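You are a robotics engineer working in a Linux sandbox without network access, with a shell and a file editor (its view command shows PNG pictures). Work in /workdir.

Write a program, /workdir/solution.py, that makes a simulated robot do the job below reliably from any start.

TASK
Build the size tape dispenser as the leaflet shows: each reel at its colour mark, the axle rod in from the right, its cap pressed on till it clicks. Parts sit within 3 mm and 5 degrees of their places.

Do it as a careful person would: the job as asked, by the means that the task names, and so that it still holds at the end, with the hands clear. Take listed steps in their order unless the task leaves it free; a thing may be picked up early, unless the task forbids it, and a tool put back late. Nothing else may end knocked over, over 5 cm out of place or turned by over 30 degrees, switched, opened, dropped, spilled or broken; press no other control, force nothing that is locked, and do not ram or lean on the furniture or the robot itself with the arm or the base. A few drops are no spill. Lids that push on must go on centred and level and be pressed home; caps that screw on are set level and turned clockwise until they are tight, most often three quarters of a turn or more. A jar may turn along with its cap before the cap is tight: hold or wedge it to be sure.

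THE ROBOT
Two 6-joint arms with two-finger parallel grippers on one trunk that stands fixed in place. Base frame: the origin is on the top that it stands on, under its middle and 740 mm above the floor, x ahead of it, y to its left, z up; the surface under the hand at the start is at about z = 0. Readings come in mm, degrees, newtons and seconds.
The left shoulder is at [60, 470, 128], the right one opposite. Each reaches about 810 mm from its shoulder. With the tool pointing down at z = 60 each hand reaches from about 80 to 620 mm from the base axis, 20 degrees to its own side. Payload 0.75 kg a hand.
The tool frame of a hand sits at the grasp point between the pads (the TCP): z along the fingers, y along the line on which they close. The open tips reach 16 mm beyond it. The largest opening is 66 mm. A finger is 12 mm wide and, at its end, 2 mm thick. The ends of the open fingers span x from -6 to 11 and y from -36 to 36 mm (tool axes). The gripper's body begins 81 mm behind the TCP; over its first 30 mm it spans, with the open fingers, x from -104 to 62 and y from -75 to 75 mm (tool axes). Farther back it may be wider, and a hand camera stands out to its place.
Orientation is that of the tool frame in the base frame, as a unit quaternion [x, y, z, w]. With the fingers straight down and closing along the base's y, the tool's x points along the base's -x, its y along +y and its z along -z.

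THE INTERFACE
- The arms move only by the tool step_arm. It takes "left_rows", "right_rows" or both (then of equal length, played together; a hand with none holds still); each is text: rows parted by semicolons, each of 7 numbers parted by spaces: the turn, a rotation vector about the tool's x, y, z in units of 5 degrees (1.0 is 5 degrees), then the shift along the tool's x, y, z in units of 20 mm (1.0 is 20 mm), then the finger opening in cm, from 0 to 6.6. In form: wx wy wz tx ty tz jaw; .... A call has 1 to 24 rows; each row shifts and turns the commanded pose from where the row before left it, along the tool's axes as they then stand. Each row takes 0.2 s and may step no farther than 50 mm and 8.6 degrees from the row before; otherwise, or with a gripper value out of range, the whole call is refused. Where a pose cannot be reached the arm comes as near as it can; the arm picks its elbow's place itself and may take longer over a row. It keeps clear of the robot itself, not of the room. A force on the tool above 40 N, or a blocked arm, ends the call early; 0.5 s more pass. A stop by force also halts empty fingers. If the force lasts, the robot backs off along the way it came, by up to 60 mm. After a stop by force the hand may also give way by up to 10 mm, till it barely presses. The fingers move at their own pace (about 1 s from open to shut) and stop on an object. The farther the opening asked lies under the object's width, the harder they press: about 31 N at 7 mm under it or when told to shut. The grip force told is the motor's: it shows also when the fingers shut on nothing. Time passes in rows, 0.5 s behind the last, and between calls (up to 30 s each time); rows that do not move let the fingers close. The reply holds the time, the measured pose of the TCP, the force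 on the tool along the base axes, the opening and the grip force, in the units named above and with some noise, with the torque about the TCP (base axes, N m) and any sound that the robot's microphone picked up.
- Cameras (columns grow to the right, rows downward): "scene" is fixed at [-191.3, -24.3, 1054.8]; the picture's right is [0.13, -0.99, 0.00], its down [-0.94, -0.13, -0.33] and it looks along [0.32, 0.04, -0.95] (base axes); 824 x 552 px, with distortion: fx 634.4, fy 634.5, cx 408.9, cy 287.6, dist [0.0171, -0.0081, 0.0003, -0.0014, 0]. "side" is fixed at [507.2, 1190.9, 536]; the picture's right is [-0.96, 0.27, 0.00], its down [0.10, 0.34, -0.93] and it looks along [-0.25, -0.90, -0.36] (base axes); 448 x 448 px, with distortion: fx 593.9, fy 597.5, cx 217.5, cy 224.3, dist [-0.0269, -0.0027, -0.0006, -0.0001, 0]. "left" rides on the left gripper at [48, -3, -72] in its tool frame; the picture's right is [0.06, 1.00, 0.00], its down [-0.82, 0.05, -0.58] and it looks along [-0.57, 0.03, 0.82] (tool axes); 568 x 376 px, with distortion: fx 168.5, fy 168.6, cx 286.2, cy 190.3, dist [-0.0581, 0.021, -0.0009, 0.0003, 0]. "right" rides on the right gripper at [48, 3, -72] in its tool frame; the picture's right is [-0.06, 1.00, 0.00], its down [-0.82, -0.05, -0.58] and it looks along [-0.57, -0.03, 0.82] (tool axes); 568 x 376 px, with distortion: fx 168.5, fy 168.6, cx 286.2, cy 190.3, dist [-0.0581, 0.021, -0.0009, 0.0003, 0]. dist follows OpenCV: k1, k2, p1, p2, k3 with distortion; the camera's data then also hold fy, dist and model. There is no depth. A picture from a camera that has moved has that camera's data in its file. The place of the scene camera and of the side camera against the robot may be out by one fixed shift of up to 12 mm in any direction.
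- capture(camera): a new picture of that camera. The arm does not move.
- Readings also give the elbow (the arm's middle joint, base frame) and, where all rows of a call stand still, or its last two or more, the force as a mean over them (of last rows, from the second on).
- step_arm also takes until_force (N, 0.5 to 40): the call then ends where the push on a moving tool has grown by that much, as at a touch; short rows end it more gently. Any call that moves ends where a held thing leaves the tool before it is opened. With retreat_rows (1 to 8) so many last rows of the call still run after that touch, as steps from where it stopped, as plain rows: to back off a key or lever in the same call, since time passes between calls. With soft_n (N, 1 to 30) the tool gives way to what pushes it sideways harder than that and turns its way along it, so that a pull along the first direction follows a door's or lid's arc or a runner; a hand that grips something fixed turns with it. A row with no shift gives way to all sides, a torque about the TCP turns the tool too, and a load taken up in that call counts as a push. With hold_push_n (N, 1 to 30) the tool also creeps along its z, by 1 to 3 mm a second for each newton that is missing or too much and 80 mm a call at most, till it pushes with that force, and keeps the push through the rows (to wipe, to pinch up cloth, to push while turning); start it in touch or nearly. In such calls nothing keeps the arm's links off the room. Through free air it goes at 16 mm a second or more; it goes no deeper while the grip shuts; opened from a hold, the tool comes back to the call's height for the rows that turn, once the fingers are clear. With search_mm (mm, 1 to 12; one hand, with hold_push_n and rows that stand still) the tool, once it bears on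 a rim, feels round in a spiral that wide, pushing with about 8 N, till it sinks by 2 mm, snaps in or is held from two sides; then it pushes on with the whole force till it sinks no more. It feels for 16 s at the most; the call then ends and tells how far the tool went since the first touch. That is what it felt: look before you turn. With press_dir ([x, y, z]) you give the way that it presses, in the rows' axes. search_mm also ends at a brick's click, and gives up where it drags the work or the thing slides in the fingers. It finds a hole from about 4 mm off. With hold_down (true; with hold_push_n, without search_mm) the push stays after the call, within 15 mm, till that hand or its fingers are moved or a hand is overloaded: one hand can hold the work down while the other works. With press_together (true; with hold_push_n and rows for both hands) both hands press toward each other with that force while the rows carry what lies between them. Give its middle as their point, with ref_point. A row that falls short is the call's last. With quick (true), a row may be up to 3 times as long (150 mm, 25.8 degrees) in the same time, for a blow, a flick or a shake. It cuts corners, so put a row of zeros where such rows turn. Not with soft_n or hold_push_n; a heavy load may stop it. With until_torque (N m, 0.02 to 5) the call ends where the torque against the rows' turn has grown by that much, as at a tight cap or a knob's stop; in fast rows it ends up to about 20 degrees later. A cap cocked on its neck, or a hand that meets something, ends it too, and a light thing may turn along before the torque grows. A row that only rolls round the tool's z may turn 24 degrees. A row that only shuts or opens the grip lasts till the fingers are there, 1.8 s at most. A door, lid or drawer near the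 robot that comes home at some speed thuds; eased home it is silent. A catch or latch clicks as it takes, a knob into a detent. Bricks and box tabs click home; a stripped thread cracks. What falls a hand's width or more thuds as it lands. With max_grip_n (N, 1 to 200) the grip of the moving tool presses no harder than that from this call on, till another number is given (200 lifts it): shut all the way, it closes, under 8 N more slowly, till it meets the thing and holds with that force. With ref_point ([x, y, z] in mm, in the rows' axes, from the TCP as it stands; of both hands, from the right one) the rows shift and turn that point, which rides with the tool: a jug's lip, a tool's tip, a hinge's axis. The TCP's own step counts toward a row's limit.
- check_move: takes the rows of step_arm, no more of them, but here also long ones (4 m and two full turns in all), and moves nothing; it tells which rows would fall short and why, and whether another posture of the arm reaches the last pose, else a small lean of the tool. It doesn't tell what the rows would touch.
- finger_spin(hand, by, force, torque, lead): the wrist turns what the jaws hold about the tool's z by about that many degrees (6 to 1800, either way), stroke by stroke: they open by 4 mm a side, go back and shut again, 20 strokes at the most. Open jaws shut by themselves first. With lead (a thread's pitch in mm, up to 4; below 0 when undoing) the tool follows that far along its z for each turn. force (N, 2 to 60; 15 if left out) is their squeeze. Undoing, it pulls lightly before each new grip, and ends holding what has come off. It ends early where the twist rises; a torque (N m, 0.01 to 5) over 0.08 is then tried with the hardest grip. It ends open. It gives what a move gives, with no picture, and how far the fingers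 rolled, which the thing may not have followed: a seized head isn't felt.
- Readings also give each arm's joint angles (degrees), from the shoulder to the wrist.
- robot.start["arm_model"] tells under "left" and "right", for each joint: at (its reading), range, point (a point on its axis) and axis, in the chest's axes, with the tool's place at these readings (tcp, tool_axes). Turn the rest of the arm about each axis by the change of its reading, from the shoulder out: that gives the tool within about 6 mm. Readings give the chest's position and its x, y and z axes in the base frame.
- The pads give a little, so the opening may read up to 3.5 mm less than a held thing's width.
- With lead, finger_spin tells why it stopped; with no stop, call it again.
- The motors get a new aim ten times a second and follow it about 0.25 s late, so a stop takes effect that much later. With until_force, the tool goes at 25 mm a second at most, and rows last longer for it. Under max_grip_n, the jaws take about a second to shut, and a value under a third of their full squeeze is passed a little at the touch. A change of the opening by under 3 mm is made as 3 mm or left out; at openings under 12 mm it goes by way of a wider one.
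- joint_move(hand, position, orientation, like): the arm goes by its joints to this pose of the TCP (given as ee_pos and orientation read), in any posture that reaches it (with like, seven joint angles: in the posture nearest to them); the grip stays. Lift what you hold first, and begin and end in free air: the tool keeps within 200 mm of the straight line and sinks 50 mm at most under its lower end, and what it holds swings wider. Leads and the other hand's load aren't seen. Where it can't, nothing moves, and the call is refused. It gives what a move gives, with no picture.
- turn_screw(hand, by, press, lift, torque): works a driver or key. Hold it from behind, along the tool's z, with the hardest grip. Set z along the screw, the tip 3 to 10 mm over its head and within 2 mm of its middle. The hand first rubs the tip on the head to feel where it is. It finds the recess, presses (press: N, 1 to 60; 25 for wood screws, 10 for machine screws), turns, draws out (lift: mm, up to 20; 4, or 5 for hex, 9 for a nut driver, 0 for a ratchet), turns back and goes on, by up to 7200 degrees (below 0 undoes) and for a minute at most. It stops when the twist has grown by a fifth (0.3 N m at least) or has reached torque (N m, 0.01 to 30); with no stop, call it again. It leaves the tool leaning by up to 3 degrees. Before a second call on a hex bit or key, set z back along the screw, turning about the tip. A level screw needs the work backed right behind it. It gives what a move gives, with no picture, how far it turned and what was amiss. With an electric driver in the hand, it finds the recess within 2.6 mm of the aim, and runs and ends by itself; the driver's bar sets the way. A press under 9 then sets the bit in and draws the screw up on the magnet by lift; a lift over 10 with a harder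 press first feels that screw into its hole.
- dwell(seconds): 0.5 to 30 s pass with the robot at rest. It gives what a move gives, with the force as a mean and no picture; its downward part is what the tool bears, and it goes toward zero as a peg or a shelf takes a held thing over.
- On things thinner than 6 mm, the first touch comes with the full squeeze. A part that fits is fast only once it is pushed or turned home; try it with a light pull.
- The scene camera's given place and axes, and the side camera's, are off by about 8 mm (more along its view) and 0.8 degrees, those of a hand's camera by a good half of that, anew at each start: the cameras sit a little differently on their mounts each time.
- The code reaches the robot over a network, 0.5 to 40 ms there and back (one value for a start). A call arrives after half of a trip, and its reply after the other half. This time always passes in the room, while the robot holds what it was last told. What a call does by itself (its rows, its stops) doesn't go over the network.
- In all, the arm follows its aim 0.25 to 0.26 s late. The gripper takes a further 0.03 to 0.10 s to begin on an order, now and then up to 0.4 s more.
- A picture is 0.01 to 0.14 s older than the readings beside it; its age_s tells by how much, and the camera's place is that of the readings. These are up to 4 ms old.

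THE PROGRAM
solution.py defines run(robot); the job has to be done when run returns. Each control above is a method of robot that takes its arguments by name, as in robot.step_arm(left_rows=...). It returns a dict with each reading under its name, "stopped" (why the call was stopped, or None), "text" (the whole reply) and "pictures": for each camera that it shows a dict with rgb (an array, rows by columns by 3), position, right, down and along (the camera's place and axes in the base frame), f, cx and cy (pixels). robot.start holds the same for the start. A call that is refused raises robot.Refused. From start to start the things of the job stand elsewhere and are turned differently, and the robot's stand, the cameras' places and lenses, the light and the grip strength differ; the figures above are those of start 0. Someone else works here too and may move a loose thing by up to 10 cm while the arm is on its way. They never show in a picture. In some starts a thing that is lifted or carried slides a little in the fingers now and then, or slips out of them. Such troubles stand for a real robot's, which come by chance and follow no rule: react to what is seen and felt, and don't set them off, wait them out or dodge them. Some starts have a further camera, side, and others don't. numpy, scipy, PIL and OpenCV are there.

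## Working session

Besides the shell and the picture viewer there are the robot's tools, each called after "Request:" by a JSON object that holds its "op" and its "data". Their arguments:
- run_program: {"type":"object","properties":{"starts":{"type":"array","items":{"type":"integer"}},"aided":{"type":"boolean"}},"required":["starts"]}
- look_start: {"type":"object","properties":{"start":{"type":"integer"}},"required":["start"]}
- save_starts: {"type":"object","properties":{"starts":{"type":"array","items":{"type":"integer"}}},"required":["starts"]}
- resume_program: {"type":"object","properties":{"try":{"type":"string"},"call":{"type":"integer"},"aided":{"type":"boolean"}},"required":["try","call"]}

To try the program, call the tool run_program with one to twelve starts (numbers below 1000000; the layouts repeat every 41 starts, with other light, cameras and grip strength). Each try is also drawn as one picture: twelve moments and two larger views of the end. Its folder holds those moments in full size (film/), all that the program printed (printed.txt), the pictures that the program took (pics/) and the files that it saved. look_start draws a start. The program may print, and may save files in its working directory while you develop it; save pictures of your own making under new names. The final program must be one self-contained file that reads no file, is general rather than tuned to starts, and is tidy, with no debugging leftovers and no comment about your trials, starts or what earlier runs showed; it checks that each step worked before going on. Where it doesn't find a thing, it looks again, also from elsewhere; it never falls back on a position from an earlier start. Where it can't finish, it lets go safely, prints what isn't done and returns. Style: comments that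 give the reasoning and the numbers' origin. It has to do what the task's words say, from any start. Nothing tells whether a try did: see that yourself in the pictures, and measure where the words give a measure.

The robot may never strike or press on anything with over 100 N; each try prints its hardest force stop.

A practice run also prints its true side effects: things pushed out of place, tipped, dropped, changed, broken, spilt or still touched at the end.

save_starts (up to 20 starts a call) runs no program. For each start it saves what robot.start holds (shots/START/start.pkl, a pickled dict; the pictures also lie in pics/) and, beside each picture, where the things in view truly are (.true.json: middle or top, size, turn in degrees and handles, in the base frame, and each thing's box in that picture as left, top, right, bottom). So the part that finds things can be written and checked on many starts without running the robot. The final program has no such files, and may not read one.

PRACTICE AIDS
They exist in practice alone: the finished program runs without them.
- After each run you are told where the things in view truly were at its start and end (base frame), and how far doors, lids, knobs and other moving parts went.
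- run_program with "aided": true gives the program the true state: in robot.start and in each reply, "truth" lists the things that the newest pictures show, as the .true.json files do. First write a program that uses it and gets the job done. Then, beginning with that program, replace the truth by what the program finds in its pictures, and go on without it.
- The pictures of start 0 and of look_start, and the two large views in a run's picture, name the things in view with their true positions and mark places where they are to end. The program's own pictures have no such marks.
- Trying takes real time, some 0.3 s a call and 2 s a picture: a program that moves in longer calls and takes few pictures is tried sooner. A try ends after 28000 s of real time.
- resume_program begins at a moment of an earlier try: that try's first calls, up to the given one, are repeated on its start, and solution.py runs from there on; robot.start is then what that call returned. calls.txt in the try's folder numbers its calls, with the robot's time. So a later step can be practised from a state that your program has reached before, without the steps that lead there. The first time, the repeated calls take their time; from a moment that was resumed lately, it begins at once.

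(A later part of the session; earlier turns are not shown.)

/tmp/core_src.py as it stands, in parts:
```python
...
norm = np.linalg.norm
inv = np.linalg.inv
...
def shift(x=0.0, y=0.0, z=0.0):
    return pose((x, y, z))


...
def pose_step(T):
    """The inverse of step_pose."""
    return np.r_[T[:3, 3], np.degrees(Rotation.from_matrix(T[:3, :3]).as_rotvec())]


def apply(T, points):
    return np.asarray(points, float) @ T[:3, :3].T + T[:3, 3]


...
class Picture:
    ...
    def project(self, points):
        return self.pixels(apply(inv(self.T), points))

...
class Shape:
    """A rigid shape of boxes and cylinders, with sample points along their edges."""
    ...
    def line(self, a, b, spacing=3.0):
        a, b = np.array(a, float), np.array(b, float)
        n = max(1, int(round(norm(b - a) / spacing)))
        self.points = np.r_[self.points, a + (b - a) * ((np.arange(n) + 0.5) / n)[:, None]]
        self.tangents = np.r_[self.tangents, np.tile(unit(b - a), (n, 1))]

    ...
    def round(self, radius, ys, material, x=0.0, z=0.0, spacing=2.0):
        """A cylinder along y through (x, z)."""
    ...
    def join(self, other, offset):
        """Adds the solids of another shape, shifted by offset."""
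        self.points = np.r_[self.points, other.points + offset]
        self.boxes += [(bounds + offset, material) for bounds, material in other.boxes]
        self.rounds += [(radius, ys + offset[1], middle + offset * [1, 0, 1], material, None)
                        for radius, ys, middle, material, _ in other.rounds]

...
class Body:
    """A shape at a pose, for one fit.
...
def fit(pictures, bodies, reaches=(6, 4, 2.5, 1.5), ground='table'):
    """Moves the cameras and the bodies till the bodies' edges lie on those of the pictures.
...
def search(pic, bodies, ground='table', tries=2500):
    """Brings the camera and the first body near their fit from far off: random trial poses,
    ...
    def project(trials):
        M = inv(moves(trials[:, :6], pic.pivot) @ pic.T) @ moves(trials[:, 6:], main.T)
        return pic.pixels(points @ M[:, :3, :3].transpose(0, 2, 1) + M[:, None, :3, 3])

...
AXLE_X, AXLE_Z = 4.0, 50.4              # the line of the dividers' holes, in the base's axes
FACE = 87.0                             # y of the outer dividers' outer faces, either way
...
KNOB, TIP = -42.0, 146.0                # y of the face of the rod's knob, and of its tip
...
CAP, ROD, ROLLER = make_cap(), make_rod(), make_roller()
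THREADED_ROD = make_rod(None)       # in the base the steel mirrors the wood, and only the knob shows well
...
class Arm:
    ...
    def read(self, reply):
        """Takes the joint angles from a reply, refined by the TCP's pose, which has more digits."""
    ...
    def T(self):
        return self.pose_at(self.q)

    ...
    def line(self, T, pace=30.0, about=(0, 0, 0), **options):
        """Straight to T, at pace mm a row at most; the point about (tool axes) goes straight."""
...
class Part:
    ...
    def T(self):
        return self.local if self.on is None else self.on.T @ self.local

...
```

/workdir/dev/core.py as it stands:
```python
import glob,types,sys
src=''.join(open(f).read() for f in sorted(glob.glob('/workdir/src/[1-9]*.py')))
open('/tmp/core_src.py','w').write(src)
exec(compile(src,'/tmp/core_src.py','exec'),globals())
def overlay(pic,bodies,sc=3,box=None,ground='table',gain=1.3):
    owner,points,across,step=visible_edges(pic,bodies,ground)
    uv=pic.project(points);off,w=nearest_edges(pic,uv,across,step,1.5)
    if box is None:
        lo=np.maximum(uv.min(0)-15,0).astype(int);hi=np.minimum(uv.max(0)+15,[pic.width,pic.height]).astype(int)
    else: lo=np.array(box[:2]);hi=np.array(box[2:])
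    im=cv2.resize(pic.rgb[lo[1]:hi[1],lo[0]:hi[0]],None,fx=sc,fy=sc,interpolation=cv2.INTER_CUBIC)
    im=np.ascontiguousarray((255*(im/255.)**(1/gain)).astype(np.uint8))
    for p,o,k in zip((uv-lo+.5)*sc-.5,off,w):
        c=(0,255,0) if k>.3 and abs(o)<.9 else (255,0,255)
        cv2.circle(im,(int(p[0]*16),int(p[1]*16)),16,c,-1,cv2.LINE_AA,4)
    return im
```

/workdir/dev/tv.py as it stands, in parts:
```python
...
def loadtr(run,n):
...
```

```bash
cd /workdir/dev; python tv.py 032_start59 131 132 136 140 -f; grep -h "fit rod\|wider rod" ../runs/03[02]_*/log.txt ../runs/029_*/log.txt | cut -c1-100 | awk '{print}' | sed 's/^\[[0-9]* [0-9]*s\]//' | head -90 | paste - - 
```

```text
 fit rod 0.58 [ 0.17  0.91  0.02 -0.03  0.   -0.03]	 fit rod 0.57 [ 0.06 -0.16  0.25  0.23 -0.    0.01]
 fit rod 0.65 [ 0.09 -1.45  0.   -0.01  0.    0.01]	 fit rod 0.63 [ 0.18  0.97  0.01 -0.03 -0.   -0.05]
 fit rod 0.55 [ 0.07 -0.55  0.06 -0.09 -0.    0.04]	 fit rod 0.78 [ 0.14 -0.83  0.01 -0.01  0.    0.02]
 fit rod 0.54 [ 0.03 -1.32 -0.02  0.01 -0.    0.  ]	 fit rod 0.69 [ 0.17  0.21  0.01  0.   -0.    0.02]
 fit rod 0.68 [ 0.13  0.33  0.   -0.   -0.    0.02]	 fit rod 0.62 [ 0.1   0.94  0.02 -0.04 -0.   -0.04]
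 fit rod 0.62 [ 0.14 -0.23  0.36  0.27  0.   -0.01]	 fit rod 0.74 [-0.12 -1.31 -0.02  0.01 -0.   -0.02]
 fit rod 0.48 [ 0.14  1.    0.04 -0.03  0.   -0.01]	 fit rod 0.61 [ 0.02 -0.25  0.95  0.37  0.   -0.  ]
 fit rod 0.62 [ 0.01 -0.13 -0.12  0.4   0.    0.08]	 fit rod 0.68 [-0.12 -3.07 -0.03  0.01  0.   -0.02]
 fit rod 0.58 [ 0.16  0.89  0.02 -0.04 -0.   -0.06]	 fit rod 0.64 [ 0.19 -0.34  1.09 -0.08 -0.    0.23]
 fit rod 0.75 [ 0.29 -0.59  0.03 -0.02 -0.    0.04]	 fit rod 0.57 [ 0.1   4.32  0.01 -0.01  0.   -0.03]
 fit rod 0.43 [ 0.14  0.05  0.72 -0.06 -0.    0.13]	 fit rod 0.67 [-0.06 -1.22 -0.02  0.    0.   -0.01]
 fit rod 0.62 [ 0.06  0.49  0.01 -0.01  0.    0.  ]	 fit rod 0.68 [ 0.16  2.04  0.02 -0.01  0.    0.02]
 fit rod 0.70 [-0.07 -0.19 -0.02  0.   -0.   -0.01]	 fit rod 0.57 [ 0.16  1.02  0.01 -0.03 -0.   -0.06]
 fit rod 0.60 [ 0.1   0.13  0.34 -0.36 -0.   -0.13]	 fit rod 0.81 [-0.13  0.67 -0.03  0.02 -0.   -0.02]
 fit rod 0.43 [ 0.14  1.11 -0.04 -0.03 -0.    0.  ]	 fit rod 0.58 [ 0.2   0.14  0.07 -0.5  -0.    0.29]
 fit rod 0.59 [ 0.01 -0.2  -1.32  0.18  0.   -0.15]	 fit rod 0.64 [-0.28 -1.7  -0.05  0.02 -0.   -0.03]
 fit rod 0.66 [ 0.13  0.91  0.02 -0.04 -0.   -0.03]	 wider rod [ 0.02 -2.05 -4.14 -7.14 -0.   -0.43]
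 fit rod 0.77 [ 0.09 -2.54 -4.62 -6.48 -0.01 -0.29]	 fit rod 0.73 [ 0.09 -0.46 -1.52  0.67  0.    0.12]
 fit rod 0.72 [-0.01 -0.14 -2.24  0.51 -0.    0.39]	 fit rod 0.14 [-0.05 -1.61 -0.01  0.01  0.   -0.01]
 fit rod 0.12 [ 0.02 -3.77 -0.01  0.01  0.    0.  ]	 fit rod 0.29 [-0.02 -0.33 -0.   -0.   -0.   -0.  ]
 fit rod 0.13 [-0.02 -1.07 -0.01  0.   -0.   -0.  ]	 fit rod 0.15 [ 0.01 -0.77  0.   -0.   -0.    0.  ]
 fit rod 0.07 [ 0.01 -1.28 -0.    0.    0.    0.  ]	 fit rod 0.27 [ 0.04 -0.43  0.01 -0.    0.    0.01]
 fit rod 0.16 [ 0.01 -1.31 -0.    0.   -0.    0.  ]	 fit rod 0.31 [ 0.08 -0.32  0.01 -0.    0.    0.01]
 fit rod 0.12 [-0.02 -1.12 -0.01  0.   -0.   -0.  ]	 fit rod 0.17 [-0.01 -0.62 -0.    0.    0.   -0.  ]
 fit rod 0.73 [ 0.15  0.2  -0.12  0.01  0.   -0.03]	 fit rod 0.69 [ 0.19  0.21 -0.31  0.59  0.    0.1 ]
 wider rod [ 0.39  9.74 -5.76  1.54  0.    0.03]	 fit rod 0.64 [ 0.41  7.54 -5.97  1.65  0.    0.04]
 fit rod 0.57 [ 0.09 -0.08 -0.01  0.02 -0.    0.02]	 fit rod 0.66 [ 0.19 -0.02 -0.11 -0.03  0.   -0.06]
 fit rod 0.62 [ 0.06  0.09 -0.4  -0.13 -0.    0.05]	 fit rod 0.70 [-0.05 -2.48 -0.29  0.14 -0.   -0.01]
 wider rod [ 1.31  1.07 -3.53  0.51  0.    0.73]	 fit rod 0.61 [ 1.36 -0.37 -3.57  0.52  0.    0.75]
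 fit rod 0.51 [-0.19 -1.12 -0.15  0.02  0.   -0.04]	 fit rod 0.39 [ 0.06 -2.01  0.02 -0.02  0.    0.01]
 fit rod 0.45 [-0.09 -0.12 -0.06  0.01 -0.   -0.02]	 wider rod [-0.53 -2.41  1.25 -0.77 -0.    0.24]
 fit rod 0.70 [-0.79  0.64  1.96 -1.09  0.    0.18]	 fit rod 0.06 [ 0.   -1.22  0.03 -0.   -0.   -0.  ]
 fit rod 0.00 [ 0.  0.  0. -0.  0.  0.]	 fit rod 0.06 [ 0.02 -1.02  0.03 -0.    0.   -0.  ]
 fit rod 0.62 [ 0.17  0.07 -0.08 -0.01 -0.   -0.06]	 fit rod 0.61 [ 0.13  0.14 -0.14  0.36  0.    0.15]
 fit rod 0.62 [ 0.04 -0.04 -0.    2.2   0.    0.28]	 fit rod 0.90 [-0.04 -4.63 -0.48  0.22 -0.   -0.01]
 fit rod 0.46 [ 0.29 -0.66  0.04 -0.   -0.    0.06]	 fit rod 0.43 [ 0.09  0.43 -0.11  0.    0.   -0.01]
 fit rod 0.62 [ 0.22  0.   -0.28  0.59  0.   -0.08]	 fit rod 0.75 [ 0.01 -1.33 -0.12  0.06  0.    0.  ]
 fit rod 0.40 [ 0.12 -1.29  0.    0.   -0.    0.02]	 fit rod 0.67 [-0.15  1.44 -0.09  0.02  0.   -0.02]
 fit rod 0.60 [-0.29  0.07 -0.15  0.04 -0.   -0.05]	 fit rod 0.56 [ 0.2   0.01 -0.1  -0.02  0.   -0.03]
 fit rod 0.57 [ 0.08 -0.04 -0.86 -0.04  0.   -0.04]	 fit rod 0.88 [-0.02 -4.25 -0.57  0.26  0.   -0.  ]
 wider rod [ 0.71  0.83 -4.36  0.86  0.    0.23]	 fit rod 0.81 [ 0.61 -3.47 -4.51  0.9   0.    0.23]
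 fit rod 0.88 [ 0.08 -0.23 -0.02  0.    0.    0.01]	 fit rod 0.00 [ 0.   -1.23 -0.12  0.05  0.    0.  ]
 fit rod 0.77 [-0.02 -0.05 -0.04  0.   -0.   -0.01]	 fit rod 0.25 [-0.03 -0.54 -0.05  0.02  0.   -0.01]
 fit rod 0.82 [ 0.08  0.1  -0.01  0.    0.   -0.01]	 fit rod 0.18 [-0.01 -2.28 -0.23  0.1   0.   -0.  ]
 fit rod 0.93 [-0.01 -0.12 -0.08  0.01 -0.   -0.01]	 wider rod [ 3.84 -2.8  -6.03  2.26 -0.    0.37]
```

View /workdir/v/a.png

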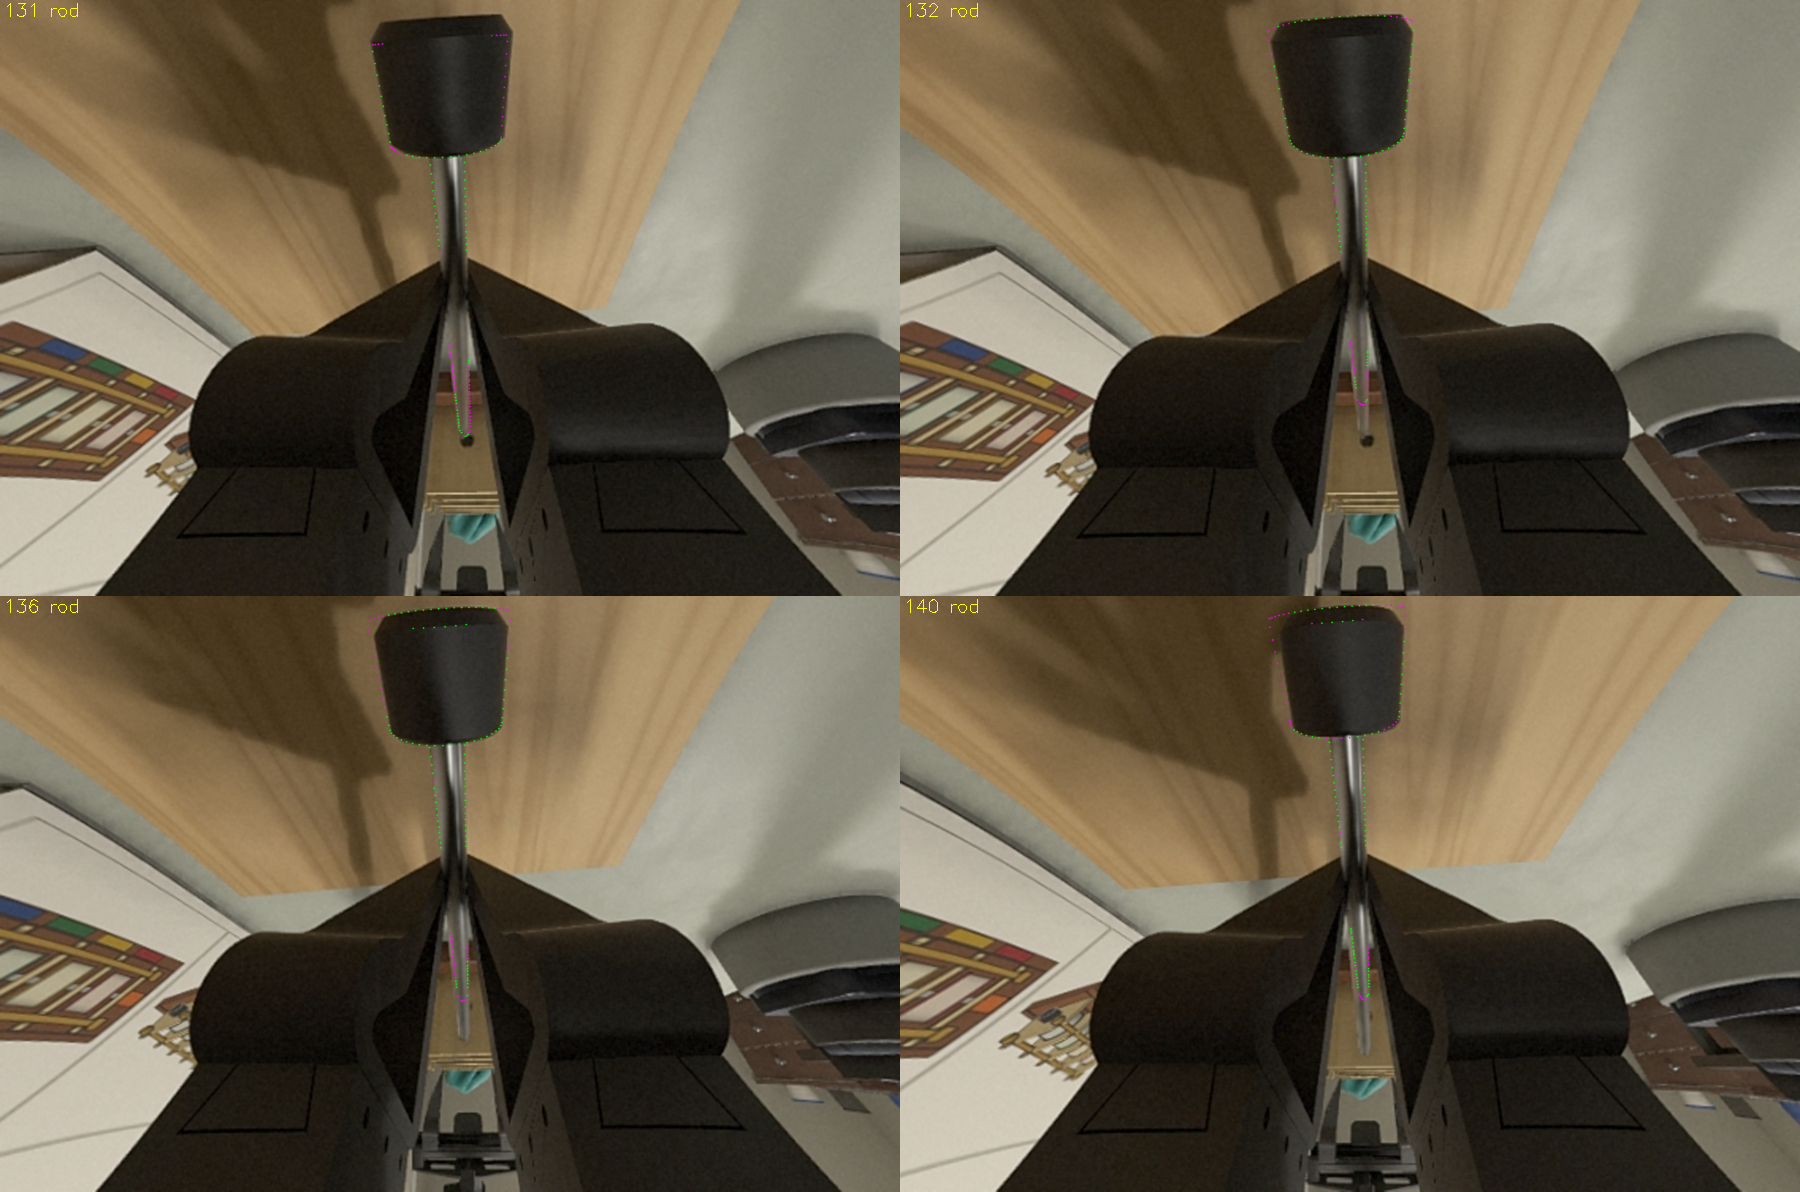

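```bash
cd /workdir/dev; cat > /tmp/z.py <<'E'
import sys,re; sys.path.insert(0,'/workdir/dev')
from tv import *
import os
for run in sorted(glob.glob('/workdir/runs/0[23][0-9]_*')):
    if not os.path.exists(run+'/log.txt') or os.path.basename(run)<'027': continue
    out=[]
    L=open(run+'/log.txt').read().split('\n')
    for i,l in enumerate(L):
        m=re.match(r'\[(\d+) .*#(\d+) (rod|base\+roller|roller) ',l)
        if not m: continue
        if m.group(3)!='rod': continue
        pics,bodies,d=loadtr(os.path.basename(run),int(m.group(2)))
        b=[b for b in bodies if b.used][0]
        if b.shape is THREADED_ROD or not d['truth']: continue
        t=[e for e in d['truth'] if 'rod' in e['name']]
        if not t: continue
        c=(b.T@shift(0,43,0))[:3,3]
        if norm(pics[0].T[:3,3]-b.T[:3,3])>110 or pics[0].gap>12: continue
        out.append('#%s m%.2f dz%.1f tilt model %.1f true %d gap %.1f'%(m.group(2),b.match,c[2]-t[0]['centre'][2],np.degrees(np.arcsin(b.T[2,1])),90-t[0]['tilt'],pics[0].gap))
    print(os.path.basename(run),' | '.join(out[:4]))
E
python /tmp/z.py; grep -c "pushed 14 0" ../runs/0{28,29,30,32}_*/log.txt | sed 's/.*runs.//;s/.log.txt//' | paste -s
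```

```text
027_start11 
028_start1 #91 m0.75 dz-1.0 tilt model 0.3 true 0 gap 6.9
028_start2 #112 m0.65 dz-1.5 tilt model 1.0 true 0 gap 7.2
029_start41 #101 m0.69 dz-1.1 tilt model 0.8 true 0 gap 7.1
029_start44 
029_start45 #103 m0.62 dz-1.2 tilt model -0.1 true 0 gap 7.0
029_start46 #105 m0.61 dz-1.1 tilt model 0.3 true 0 gap 7.0 | #107 m0.62 dz-1.4 tilt model 1.4 true 2 gap 7.0
029_start47 #110 m0.62 dz-2.2 tilt model 0.8 true 1 gap 7.0
029_start48 #109 m0.57 dz-0.9 tilt model -0.5 true -1 gap 7.2
029_start49 #131 m0.65 dz-1.1 tilt model 0.5 true 0 gap 7.0
029_start51 #100 m0.64 dz-0.1 tilt model 0.2 true 0 gap 7.0
029_start52 #130 m0.64 dz-0.2 tilt model 0.6 true 1 gap 6.8
029_start53 #98 m0.64 dz-0.1 tilt model -0.3 true 0 gap 7.0
029_start54 #176 m0.73 dz0.8 tilt model 0.9 true 0 gap 6.9 | #187 m0.78 dz-0.4 tilt model 3.1 true 3 gap 6.9
029_start55 #92 m0.70 dz-0.2 tilt model 1.3 true 1 gap 7.2
030_start52 #143 m0.57 dz-0.2 tilt model 0.7 true 1 gap 5.0
030_start53 #135 m0.55 dz0.2 tilt model -0.6 true 0 gap 5.0
031_start49 
031_start54 
032_start44 #139 m0.62 dz0.5 tilt model 0.2 true 0 gap 5.3
032_start48 #137 m0.61 dz-0.9 tilt model -0.0 true 0 gap 5.2 | #141 m0.62 dz-0.8 tilt model -0.4 true 0 gap 5.2
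032_start49 #140 m0.64 dz-0.7 tilt model 0.1 true 0 gap 5.2
032_start51 
032_start56 #126 m0.43 dz0.1 tilt model -0.4 true 0 gap 5.2 | #127 m0.57 dz-0.8 tilt model 0.5 true 0 gap 5.2
032_start57 #138 m0.60 dz-0.2 tilt model -0.3 true 1 gap 5.1
032_start58 #127 m0.58 dz-1.3 tilt model -0.9 true 0 gap 5.2 | #131 m0.59 dz-4.4 tilt model -0.2 true 2 gap 5.0
032_start59 #131 m0.52 dz0.0 tilt model 0.5 true 0 gap 5.1 | #132 m0.77 dz-9.5 tilt model -6.6 true 0 gap 5.1 | #136 m0.73 dz-13.1 tilt model 0.6 true 10 gap 5.1 | #140 m0.72 dz-16.3 tilt model 0.6 true 13 gap 5.1
028_start1:0	028_start2:0	029_start41:0	029_start44:0	029_start45:0	029_start46:0	029_start47:0	029_start48:0	029_start49:0	029_start51:0	029_start52:0	029_start53:0	029_start54:0	029_start55:0	030_start52:1	030_start53:1	032_start44:1	032_start48:2	032_start49:1	032_start51:0	032_start56:1	032_start57:1	032_start58:2	032_start59:3
```

```bash
cd /workdir/dev; cat > /tmp/z.py <<'E'
import sys,re; sys.path.insert(0,'/workdir/dev')
from tv import *
cases=[('029_start41',101),('029_start45',103),('029_start48',109),('029_start51',100),('029_start55',92),('030_start52',143),('030_start53',135),('032_start44',139),('032_start48',137),('032_start49',140),('032_start56',126),('032_start57',138),('032_start58',127),('032_start59',131)]
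data=[loadtr(*c) for c in cases]
def rod(R,c,a,b):
    s=Shape().round(R,(a+c,b-c),'knob',spacing=1.0)
    s.round(R-c,(a,a+.02),'knob',spacing=1.0).round(R-c,(b-.02,b),'knob',spacing=1.0).round(R-c,(a,b),'knob',spacing=None)
    s.round(3.9,(KNOB-1,TIP-11),'steel',spacing=None)
    return s
pickle.dump(cases,open('/tmp/cases.pkl','wb'))
for R in (11.8,12):
  for c in (1,1.5,2,2.5):
    for a,b in ((-60,-42),(-60.5,-42),(-59.5,-42)):
        S=rod(R,c,a,b); ms=[];st=[]
        for pics,bodies,d in data:
            B=[x for x in bodies if x.used][0]
            N=Body(S,B.T,(0.5,1.5,2,0.3,0,0.3))
            fit(pics,[N],(7,5,3,2,1.5)); ms.append(N.match); st.append(pose_step(inv(B.T)@N.T)[:3])
        print(R,c,a,b,'%.2f'%np.mean(ms),np.round(np.mean(st,0),2),np.round(np.std(st,0),2))
E
python /tmp/z.py
```

```text
11.8 1 -60 -42 0.91 [-0.08 -0.38  0.39] [0.08 0.42 0.68]
11.8 1 -60.5 -42 0.91 [-0.06 -0.28  0.17] [0.06 0.48 0.53]
11.8 1 -59.5 -42 0.93 [-0.08 -0.44  0.49] [0.09 0.48 0.83]
11.8 1.5 -60 -42 0.90 [-0.08 -0.26  0.56] [0.09 0.43 0.82]
11.8 1.5 -60.5 -42 0.88 [-0.08 -0.16  0.41] [0.07 0.45 0.61]
11.8 1.5 -59.5 -42 0.86 [-0.08 -0.31  0.66] [0.08 0.51 1.01]
11.8 2 -60 -42 0.79 [-0.07 -0.2   0.71] [0.09 0.43 0.99]
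11.8 2 -60.5 -42 0.82 [-0.08 -0.08  0.47] [0.07 0.43 0.7 ]
11.8 2 -59.5 -42 0.73 [-0.06 -0.24  0.8 ] [0.05 0.58 1.35]
11.8 2.5 -60 -42 0.70 [-0.05 -0.11  0.83] [0.1  0.46 1.25]
11.8 2.5 -60.5 -42 0.73 [-0.08  0.    0.57] [0.08 0.41 0.82]
11.8 2.5 -59.5 -42 0.67 [-0.07 -0.07  0.71] [0.08 0.54 1.27]
12 1 -60 -42 0.91 [-0.04 -0.25 -0.47] [0.08 0.43 0.77]
12 1 -60.5 -42 0.92 [-0.04 -0.15 -0.66] [0.07 0.47 0.55]
12 1 -59.5 -42 0.89 [-0.04 -0.28 -0.41] [0.08 0.5  0.92]
12 1.5 -60 -42 0.89 [-0.03 -0.16 -0.23] [0.09 0.43 0.95]
12 1.5 -60.5 -42 0.90 [-0.04 -0.03 -0.49] [0.08 0.44 0.68]
12 1.5 -59.5 -42 0.82 [-0.02 -0.18 -0.18] [0.05 0.56 1.23]
12 2 -60 -42 0.76 [-0.01 -0.06 -0.08] [0.09 0.46 1.26]
12 2 -60.5 -42 0.82 [-0.04  0.05 -0.34] [0.08 0.42 0.8 ]
12 2 -59.5 -42 0.71 [-0.06 -0.08 -0.08] [0.11 0.56 1.3 ]
12 2.5 -60 -42 0.70 [0.01 0.03 0.05] [0.1  0.5  1.51]
12 2.5 -60.5 -42 0.73 [-0.03  0.13 -0.22] [0.09 0.42 1.05]
12 2.5 -59.5 -42 0.66 [-0.03  0.11 -0.19] [0.09 0.57 1.4 ]
```

```bash
cd /workdir/dev; cat > /tmp/z.py <<'E'
import sys,re; sys.path.insert(0,'/workdir/dev')
from tv import *
def rod(spacing,R=11.85,c=1.2,a=-60.2,b=-42):
    s=Shape().round(R,(a+c,b-c),'knob',spacing=1.0)
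    s.round(R-c,(a,b),'knob',spacing=1.0)
    s.round(3.9,(KNOB-1,TIP-11),'steel',spacing=spacing)
    return s.round(2.5, (TIP - 11, TIP), 'steel', spacing=spacing)
seqs=[('032_start59',[131,136,140]),('032_start58',[127,131]),('029_start54',[176,187]),('029_start46',[105,107]),('032_start48',[137,141]),('032_start56',[126]),('032_start44',[139]),('032_start57',[138]),('030_start52',[143]),('030_start53',[135]),('029_start55',[92]),('029_start48',[109])]
for run,ns in seqs:
    data=[loadtr(run,n) for n in ns]
    B=[x for x in data[0][1] if x.used][0]; local=inv(data[0][0][0].tool)@B.T
    for n,(pics,bodies,d) in zip(ns,data):
        t=[e for e in d['truth'] if 'rod' in e['name']][0]; out=''
        for sp in (None,2.0):
          for doubt in ((0.3,2,3,0.3,0,0.5),(0.3,3,0.5,4,0,0.5),(0.3,3,3,4,0,0.5)):
            N=Body(rod(sp),pics[0].tool@local,doubt)
            search(pics[0],[N]); fit(pics,[N],(7,5,3,2,1.5))
            s=pose_step(inv(pics[0].tool@local)@N.T)
            out+=' | m%.2f t%.1f y%.1f z%.1f'%(N.match,np.degrees(np.arcsin(N.T[2,1])),s[1],s[2])
        print(run[4:],n,'true',90-t['tilt'],out)
E
python /tmp/z.py
```

```text
start59 131 true 0  | m0.98 t0.6 y-0.9 z1.1 | m0.96 t-0.6 y-1.0 z0.2 | m0.98 t0.7 y-0.8 z1.2 | m0.64 t1.1 y-0.8 z1.5 | m0.60 t-0.6 y-1.1 z0.3 | m0.65 t2.4 y-0.6 z2.5
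start59 136 true 10  | m0.90 t7.5 y-1.3 z-1.6 | m0.99 t9.8 y-1.0 z-0.1 | m1.00 t10.2 y-1.0 z0.3 | m0.65 t7.2 y-1.3 z-1.9 | m0.71 t10.0 y-1.0 z0.1 | m0.65 t11.8 y-0.8 z1.7
start59 140 true 13  | m0.71 t7.0 y-1.7 z-5.4 | m0.97 t14.0 y-1.0 z-0.2 | m0.97 t14.4 y-1.0 z0.2 | m0.60 t6.9 y-1.7 z-5.3 | m0.67 t14.3 y-1.0 z-0.1 | m0.68 t15.0 y-1.0 z0.8
start58 127 true 0  | m1.00 t-0.9 y-0.8 z0.9 | m0.98 t-2.0 y-0.9 z-0.1 | m1.00 t-0.6 y-0.8 z1.2 | m0.59 t-1.1 y-0.9 z0.8 | m0.63 t-2.1 y-1.0 z-0.1 | m0.63 t1.6 y-0.6 z3.2
start58 131 true 2  | m1.00 t-0.2 y-1.1 z-0.3 | m0.98 t0.5 y-1.0 z0.2 | m1.00 t2.1 y-0.8 z1.6 | m0.59 t-0.7 y-1.1 z-0.8 | m0.56 t0.8 y-0.9 z0.3 | m0.59 t-5.0 y-1.8 z-4.4
start54 176 true 0  | m0.82 t0.6 y0.5 z-0.2 | m0.68 t4.0 y1.9 z0.4 | m0.94 t5.5 y0.8 z4.4 | m0.52 t0.9 y1.2 z-1.3 | m0.54 t3.4 y1.5 z0.6 | m0.59 t-4.9 y0.8 z-6.2
start54 187 true 3  | m0.76 t-0.1 y0.8 z-3.5 | m0.89 t3.2 y0.7 z-0.0 | m0.88 t3.2 y0.7 z-0.1 | m0.58 t-0.6 y0.8 z-4.3 | m0.57 t3.6 y0.6 z0.4 | m0.57 t0.2 y0.9 z-3.7
start46 105 true 0  | m0.98 t0.0 y0.3 z-0.1 | m0.98 t-0.1 y0.3 z-0.0 | m1.00 t-2.5 y-0.0 z-2.3 | m0.66 t0.1 y0.5 z-0.5 | m0.55 t2.9 y0.9 z1.2 | m0.57 t2.5 y0.4 z3.1
start46 107 true 2  | m0.98 t-0.9 y-0.1 z-1.4 | m1.00 t0.6 y0.0 z-0.2 | m0.98 t-0.5 y-0.0 z-1.2 | m0.65 t-1.0 y-0.0 z-1.8 | m0.62 t1.0 y0.1 z0.2 | m0.66 t-3.4 y-0.4 z-3.8
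start48 137 true 0  | m1.00 t-0.0 y-0.5 z-0.8 | m1.00 t0.7 y-0.4 z-0.1 | m1.00 t-0.6 y-0.6 z-1.2 | m0.56 t-0.1 y1.0 z-9.2 | m0.65 t1.9 y-0.3 z0.7 | m0.54 t3.4 y1.1 z-3.2
start48 141 true 0  | m1.00 t-0.8 y-0.7 z-1.2 | m1.00 t0.3 y-0.6 z-0.4 | m1.00 t0.1 y-0.6 z-0.5 | m0.58 t-1.0 y0.7 z-9.0 | m0.65 t1.2 y-0.5 z0.2 | m0.57 t3.3 y1.3 z-5.2
start56 126 true 0  | m0.91 t-0.3 y-4.7 z-0.2 | m0.91 t-0.2 y-4.7 z-0.1 | m0.91 t0.4 y-4.6 z0.4 | m0.52 t-0.4 y-4.7 z-0.3 | m0.59 t1.7 y-4.4 z1.6 | m0.53 t-0.8 y-4.8 z-0.6
start44 139 true 0  | m0.96 t0.1 y-0.5 z-0.5 | m0.96 t0.2 y-0.5 z-0.4 | m0.95 t-0.6 y-0.6 z-1.1 | m0.65 t1.2 y-0.5 z0.7 | m0.64 t0.2 y-0.6 z-0.3 | m0.65 t-8.7 y-2.1 z-8.0
start57 138 true 1  | m1.00 t-0.0 y-0.6 z0.0 | m1.00 t0.2 y-0.6 z0.1 | m1.00 t0.9 y-0.5 z0.8 | m0.54 t-0.4 y-0.7 z-0.2 | m0.56 t2.1 y-0.2 z1.4 | m0.53 t-6.6 y-1.7 z-5.4
start52 143 true 1  | m1.00 t0.8 y-0.6 z-0.2 | m1.00 t0.3 y-0.7 z-0.6 | m1.00 t-0.3 y-0.7 z-1.1 | m0.58 t0.4 y-0.6 z-0.6 | m0.55 t1.3 y-0.5 z0.3 | m0.60 t-8.5 y-2.4 z-8.1
start53 135 true 0  | m0.93 t-0.6 y-0.4 z-0.9 | m0.94 t0.1 y-0.3 z-0.3 | m0.93 t-0.4 y-0.4 z-0.7 | m0.59 t-0.5 y-0.4 z-0.9 | m0.55 t0.2 y-0.3 z-0.3 | m0.66 t-5.7 y-1.1 z-5.4
start55 92 true 1  | m1.00 t1.2 y0.1 z0.9 | m1.00 t0.3 y0.0 z0.1 | m1.00 t0.7 y0.1 z0.4 | m0.65 t1.6 y0.1 z1.4 | m0.62 t0.5 y0.0 z0.3 | m0.59 t2.1 y0.2 z1.8
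start48 109 true -1  | m0.94 t-0.4 y0.6 z-0.4 | m0.94 t-0.1 y0.6 z-0.1 | m0.93 t-0.4 y0.6 z-0.3 | m0.65 t-0.7 y0.6 z-0.7 | m0.58 t1.1 y0.8 z0.9 | m0.55 t2.3 y0.8 z2.1
```

```bash
cd /workdir/dev; for r in 032_start48 032_start58 032_start57 032_start44; do grep -E "pushed (14|30|56|76|98|1[012][0-9.]*) [0-9] |fit rod" ../runs/$r/log.txt | cut -c1-150 | head -8; done; cat > /tmp/z.py <<'E'
import sys,re,os; sys.path.insert(0,'/workdir/dev')
from tv import *
def rod(spacing,R=11.85,c=1.2,a=-60.2,b=-42):
    s=Shape().round(R,(a+c,b-c),'knob',spacing=1.0)
    s.round(R-c,(a,b),'knob',spacing=1.0)
    s.round(3.9,(KNOB-1,TIP-11),'steel',spacing=spacing)
    return s.round(2.5, (TIP - 11, TIP), 'steel', spacing=spacing)
for run in sorted(glob.glob('/workdir/runs/03[02]_*')):
    if run.endswith(('59','51')): continue
    for l in open(run+'/log.txt'):
        m=re.match(r'\[(\d+) .*#(\d+) (base|board)\+rod ',l)
        if not m: continue
        pics,bodies,d=loadtr(os.path.basename(run),int(m.group(2)))
        B=[b for b in bodies if b.shape in (ROD,THREADED_ROD)][0]; T=B.T.copy(); m0=B.match
        for b in bodies: b.sigma=np.zeros(6)
        B.sigma=np.array((0.5,3,0.3,0.2,0,0.2)); B.on=None; B.shape=rod(None if m.group(3)=='base' else 2.0)
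        fit(pics,bodies,(7,5,3,2,1.5))
        print(run[-8:],m.group(3),'%.2f -> %.2f'%(m0,B.match),pose_step(inv(T)@B.T)[:3].round(1))
E
python /tmp/z.py
```

```text
[604 847s] fit rod 0.48 [ 0.14  1.    0.04 -0.03  0.   -0.01]
[620 871s] fit rod 0.61 [ 0.02 -0.25  0.95  0.37  0.   -0.  ]
[627 876s] pushed 14 0 5.80 [   2.36 -182.2    -0.79   -0.33    0.     -0.57] base [ 0.09  0.3  -0.02 -0.05  0.   -0.  ] [-7.2 -8.9 -0.6]
[630 880s] pushed 14 2 6.79 [   3.51 -181.21   -0.25   -0.69    0.     -0.81] base [-0.19  0.33  0.09 -0.05  0.01  0.02] [ -5.4 -10.   -0.7]
[633 883s] pushed 14 4 7.34 [   2.48 -180.66   -0.1    -0.4     0.     -0.88] base [-0.21  4.72  0.1  -0.04  0.02  0.24] [-2.4 -8.2  0.4]
[636 887s] fit rod 0.62 [ 0.01 -0.13 -0.12  0.4   0.    0.08]
[641 891s] pushed 14 0 12.72 [   0.03 -175.28   -6.1     0.07    0.      0.06] base [ 0.12  0.12  0.05 -0.    0.04  0.04] [-7.2 -6.6 -0.2]
[644 895s] pushed 30 0 29.35 [   0.58 -158.65   -4.95   -0.02   -0.      0.07] base [ 0.13  0.02 -0.03  0.02 -0.02  0.03] [-6.2 -5.5 -1.5]
[528 774s] fit rod 0.43 [ 0.14  1.11 -0.04 -0.03 -0.    0.  ]
[545 798s] fit rod 0.58 [ 0.2   0.14  0.07 -0.5  -0.    0.29]
[552 803s] pushed 14 0 6.15 [   4.06 -181.85   -1.02   -0.17    0.     -0.85] base [ 0.2  -0.2   0.24 -0.17 -0.04 -0.05] [ -6.2 -12.1  -0.1]
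[555 807s] pushed 14 2 6.51 [   4.2  -181.49    0.49   -0.28    0.     -1.05] base [-0.15  1.76 -0.06 -0.07 -0.05  0.03] [-5.  -9.7 -0.8]
[558 810s] pushed 14 4 7.87 [   4.77 -180.13    1.44    0.17   -0.     -0.76] base [-0.26  4.84 -0.26  0.07 -0.05  0.07] [ -6.7 -10.7  -1. ]
[561 814s] fit rod 0.59 [ 0.01 -0.2  -1.32  0.18  0.   -0.15]
[567 818s] pushed 14 0 12.12 [  -0.85 -175.88   -5.91   -0.37    0.     -0.11] base [-0.06 -0.14  0.15 -0.03  0.03  0.  ] [-6.3 -6.6 -0.8]
[570 822s] pushed 30 0 28.03 [  -1.09 -159.97   -4.64   -0.34   -0.      0.04] base [ 0.23 -0.15  0.08 -0.03 -0.05  0.08] [-5.9 -6.7 -1.4]
[614 883s] fit rod 0.57 [ 0.16  1.02  0.01 -0.03 -0.   -0.06]
[630 906s] fit rod 0.60 [ 0.1   0.13  0.34 -0.36 -0.   -0.13]
[637 911s] pushed 14 0 12.75 [  -0.28 -175.25    0.08    0.09    0.      0.31] base [-0.07  0.14 -0.11  0.06 -0.04 -0.01] [-6.2 -5.8 -2.3]
[640 915s] pushed 30 0 28.83 [  -0.89 -159.17   -0.17    0.24    0.      0.11] base [ 0.19 -0.19  0.1  -0.01 -0.05  0.  ] [-4.6 -6.2 -1.1]
[643 919s] pushed 56 0 54.43 [  -0.9  -133.57    0.34    0.26    0.      0.16] base [ 0.16  0.16 -0.06  0.01  0.    0.03] [-4.6 -6.4 -1.9]
[646 923s] pushed 76 0 74.25 [   0.31 -113.75   -0.33    0.21    0.      0.19] base [-0.42  0.08 -0.14  0.02  0.02 -0.07] [-5.7 -7.4 -1.3]
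[649 927s] pushed 98 0 96.06 [ -0.18 -91.94  -0.49   0.24   0.     0.17] base [-0.1   0.    0.02 -0.01  0.03  0.02] [-5.2 -8.1 -1.2]
[652 932s] pushed 122.88 0 121.94 [  0.08 -66.06  -0.16   0.18   0.     0.25] base [ 0.14  0.02  0.16  0.01 -0.03 -0.03] [-5.6 -8.2 -1. ]
[658 949s] fit rod 0.62 [ 0.1   0.94  0.02 -0.04 -0.   -0.04]
[674 972s] fit rod 0.62 [ 0.14 -0.23  0.36  0.27  0.   -0.01]
[682 978s] pushed 14 0 13.83 [   1.59 -174.17    0.38    0.28   -0.     -0.18] base [ 0.3   0.08  0.14 -0.03 -0.01  0.07] [-6.8 -6.7 -1.4]
[685 982s] pushed 30 0 30.18 [   1.64 -157.82   -0.23    0.15   -0.     -0.33] base [ 0.2  -0.12  0.1  -0.02 -0.04  0.01] [-7.1 -6.7 -1.3]
[688 987s] pushed 56 0 55.82 [   1.92 -132.18    1.01    0.01   -0.     -0.25] base [-0.13  0.05 -0.09  0.03  0.03 -0.  ] [-7.1 -7.4 -1.1]
[691 991s] pushed 76 0 76.18 [   1.87 -111.82    0.54   -0.04    0.     -0.21] base [-0.19 -0.06 -0.05 -0.02  0.01 -0.07] [-5.9 -8.1 -0.8]
[694 996s] pushed 98 0 98.31 [  2.24 -89.69   0.34  -0.22   0.    -0.29] base [-0.01  0.02  0.07 -0.    0.01 -0.01] [-5.9 -8.2 -1.1]
[697 1000s] pushed 122.38 0 123.51 [  2.04 -64.49   0.3   -0.2    0.    -0.27] base [-0.07 -0.02  0.02 -0.01 -0.01  0.07] [-7.2 -8.6 -1.7]
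_start52 board 0.58 -> 0.64 [ 0.  -0.7 -0. ]
_start52 base 0.65 -> 0.57 [ 0.1  1.1 -0. ]
_start53 board 0.63 -> 0.73 [ 0.  -0.7 -0. ]
_start53 base 0.78 -> 0.64 [ 0.1 -0.1 -0. ]
_start53 base 0.54 -> 0.42 [-0.1 -0.5 -0. ]
_start53 base 0.69 -> 0.58 [ 0.1  0.4 -0. ]
_start53 base 0.68 -> 0.49 [ 0.1 -0.4 -0. ]
_start44 board 0.62 -> 0.72 [ 0.  -0.7 -0. ]
_start44 base 0.74 -> 0.51 [-0.  -0.2 -0. ]
_start48 board 0.48 -> 0.54 [ 0.  -0.8  0. ]
_start48 base 0.68 -> 0.55 [-0.2 -1.4 -0. ]
_start49 board 0.58 -> 0.70 [ 0.  -0.7 -0. ]
_start49 base 0.75 -> 0.53 [0.2 1.3 0. ]
_start56 board 0.57 -> 0.52 [-0.  -0.8  0. ]
_start56 base 0.67 -> 0.61 [-0.1  1.4 -0. ]
_start56 base 0.62 -> 0.61 [0.1 1.2 0. ]
_start56 base 0.68 -> 0.66 [ 0.1 -0.6  0. ]
_start56 base 0.70 -> 0.53 [ 0.2 -0.6  0. ]
_start57 board 0.57 -> 0.61 [ 0.  -0.8 -0. ]
_start57 base 0.81 -> 0.60 [-0.  1. -0.]
_start58 board 0.23 -> 0.27 [0.1 3.4 0. ]
_start58 board 0.43 -> 0.46 [ 0.1 -1.  -0. ]
_start58 base 0.64 -> 0.52 [-0.1  1.1 -0. ]
```

```bash
cd /workdir/dev; cat > /tmp/z.py <<'E'
import sys,re,os; sys.path.insert(0,'/workdir/dev')
from tv import *
cases=[('029_start41',101),('029_start45',103),('029_start46',105),('029_start48',109),('029_start51',100),('029_start54',176),('029_start55',92),('030_start52',143),('030_start53',135),('032_start44',139),('032_start48',137),('032_start48',141),('032_start49',140),('032_start56',126),('032_start57',138),('032_start58',127),('032_start58',131),('032_start59',131)]
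ims=[]
for c in cases:
    pics,bodies,d=loadtr(*c); p=pics[0]
    B=[x for x in bodies if x.used][0]
    base=[b for b in bodies if 'BASE' in b.name or len(b.shape.boxes)>30]
    u,v=p.project(apply(B.T,(0,TIP,0)))
    u0,v0=int(u)-16,int(v)-45
    im=cv2.resize(p.rgb[v0:v0+95,u0:u0+32],None,fx=6,fy=6,interpolation=cv2.INTER_CUBIC)
    im=np.ascontiguousarray((255*(im/255.)**(1/1.4)).astype(np.uint8))
    y=int((v-v0+.5)*6); cv2.line(im,(0,y),(50,y),(255,0,0),1)
    if base:
        uh,vh=p.project(apply(base[0].T,(AXLE_X,-FACE,AXLE_Z))); y=int((vh-v0+.5)*6); cv2.line(im,(140,y),(191,y),(0,255,0),1); x=int((uh-u0+.5)*6); cv2.line(im,(x,y+40),(x,y+70),(0,255,0),1)
    cv2.putText(im,c[0][-2:]+'/'+str(c[1]),(2,16),0,0.6,(255,255,0),1)
    ims.append(im)
cv2.imwrite('/workdir/v/a.png',np.vstack([np.hstack(ims[:9]),np.hstack(ims[9:])])[:,:,::-1])
E
python /tmp/z.py
```

```text
(no output)
```

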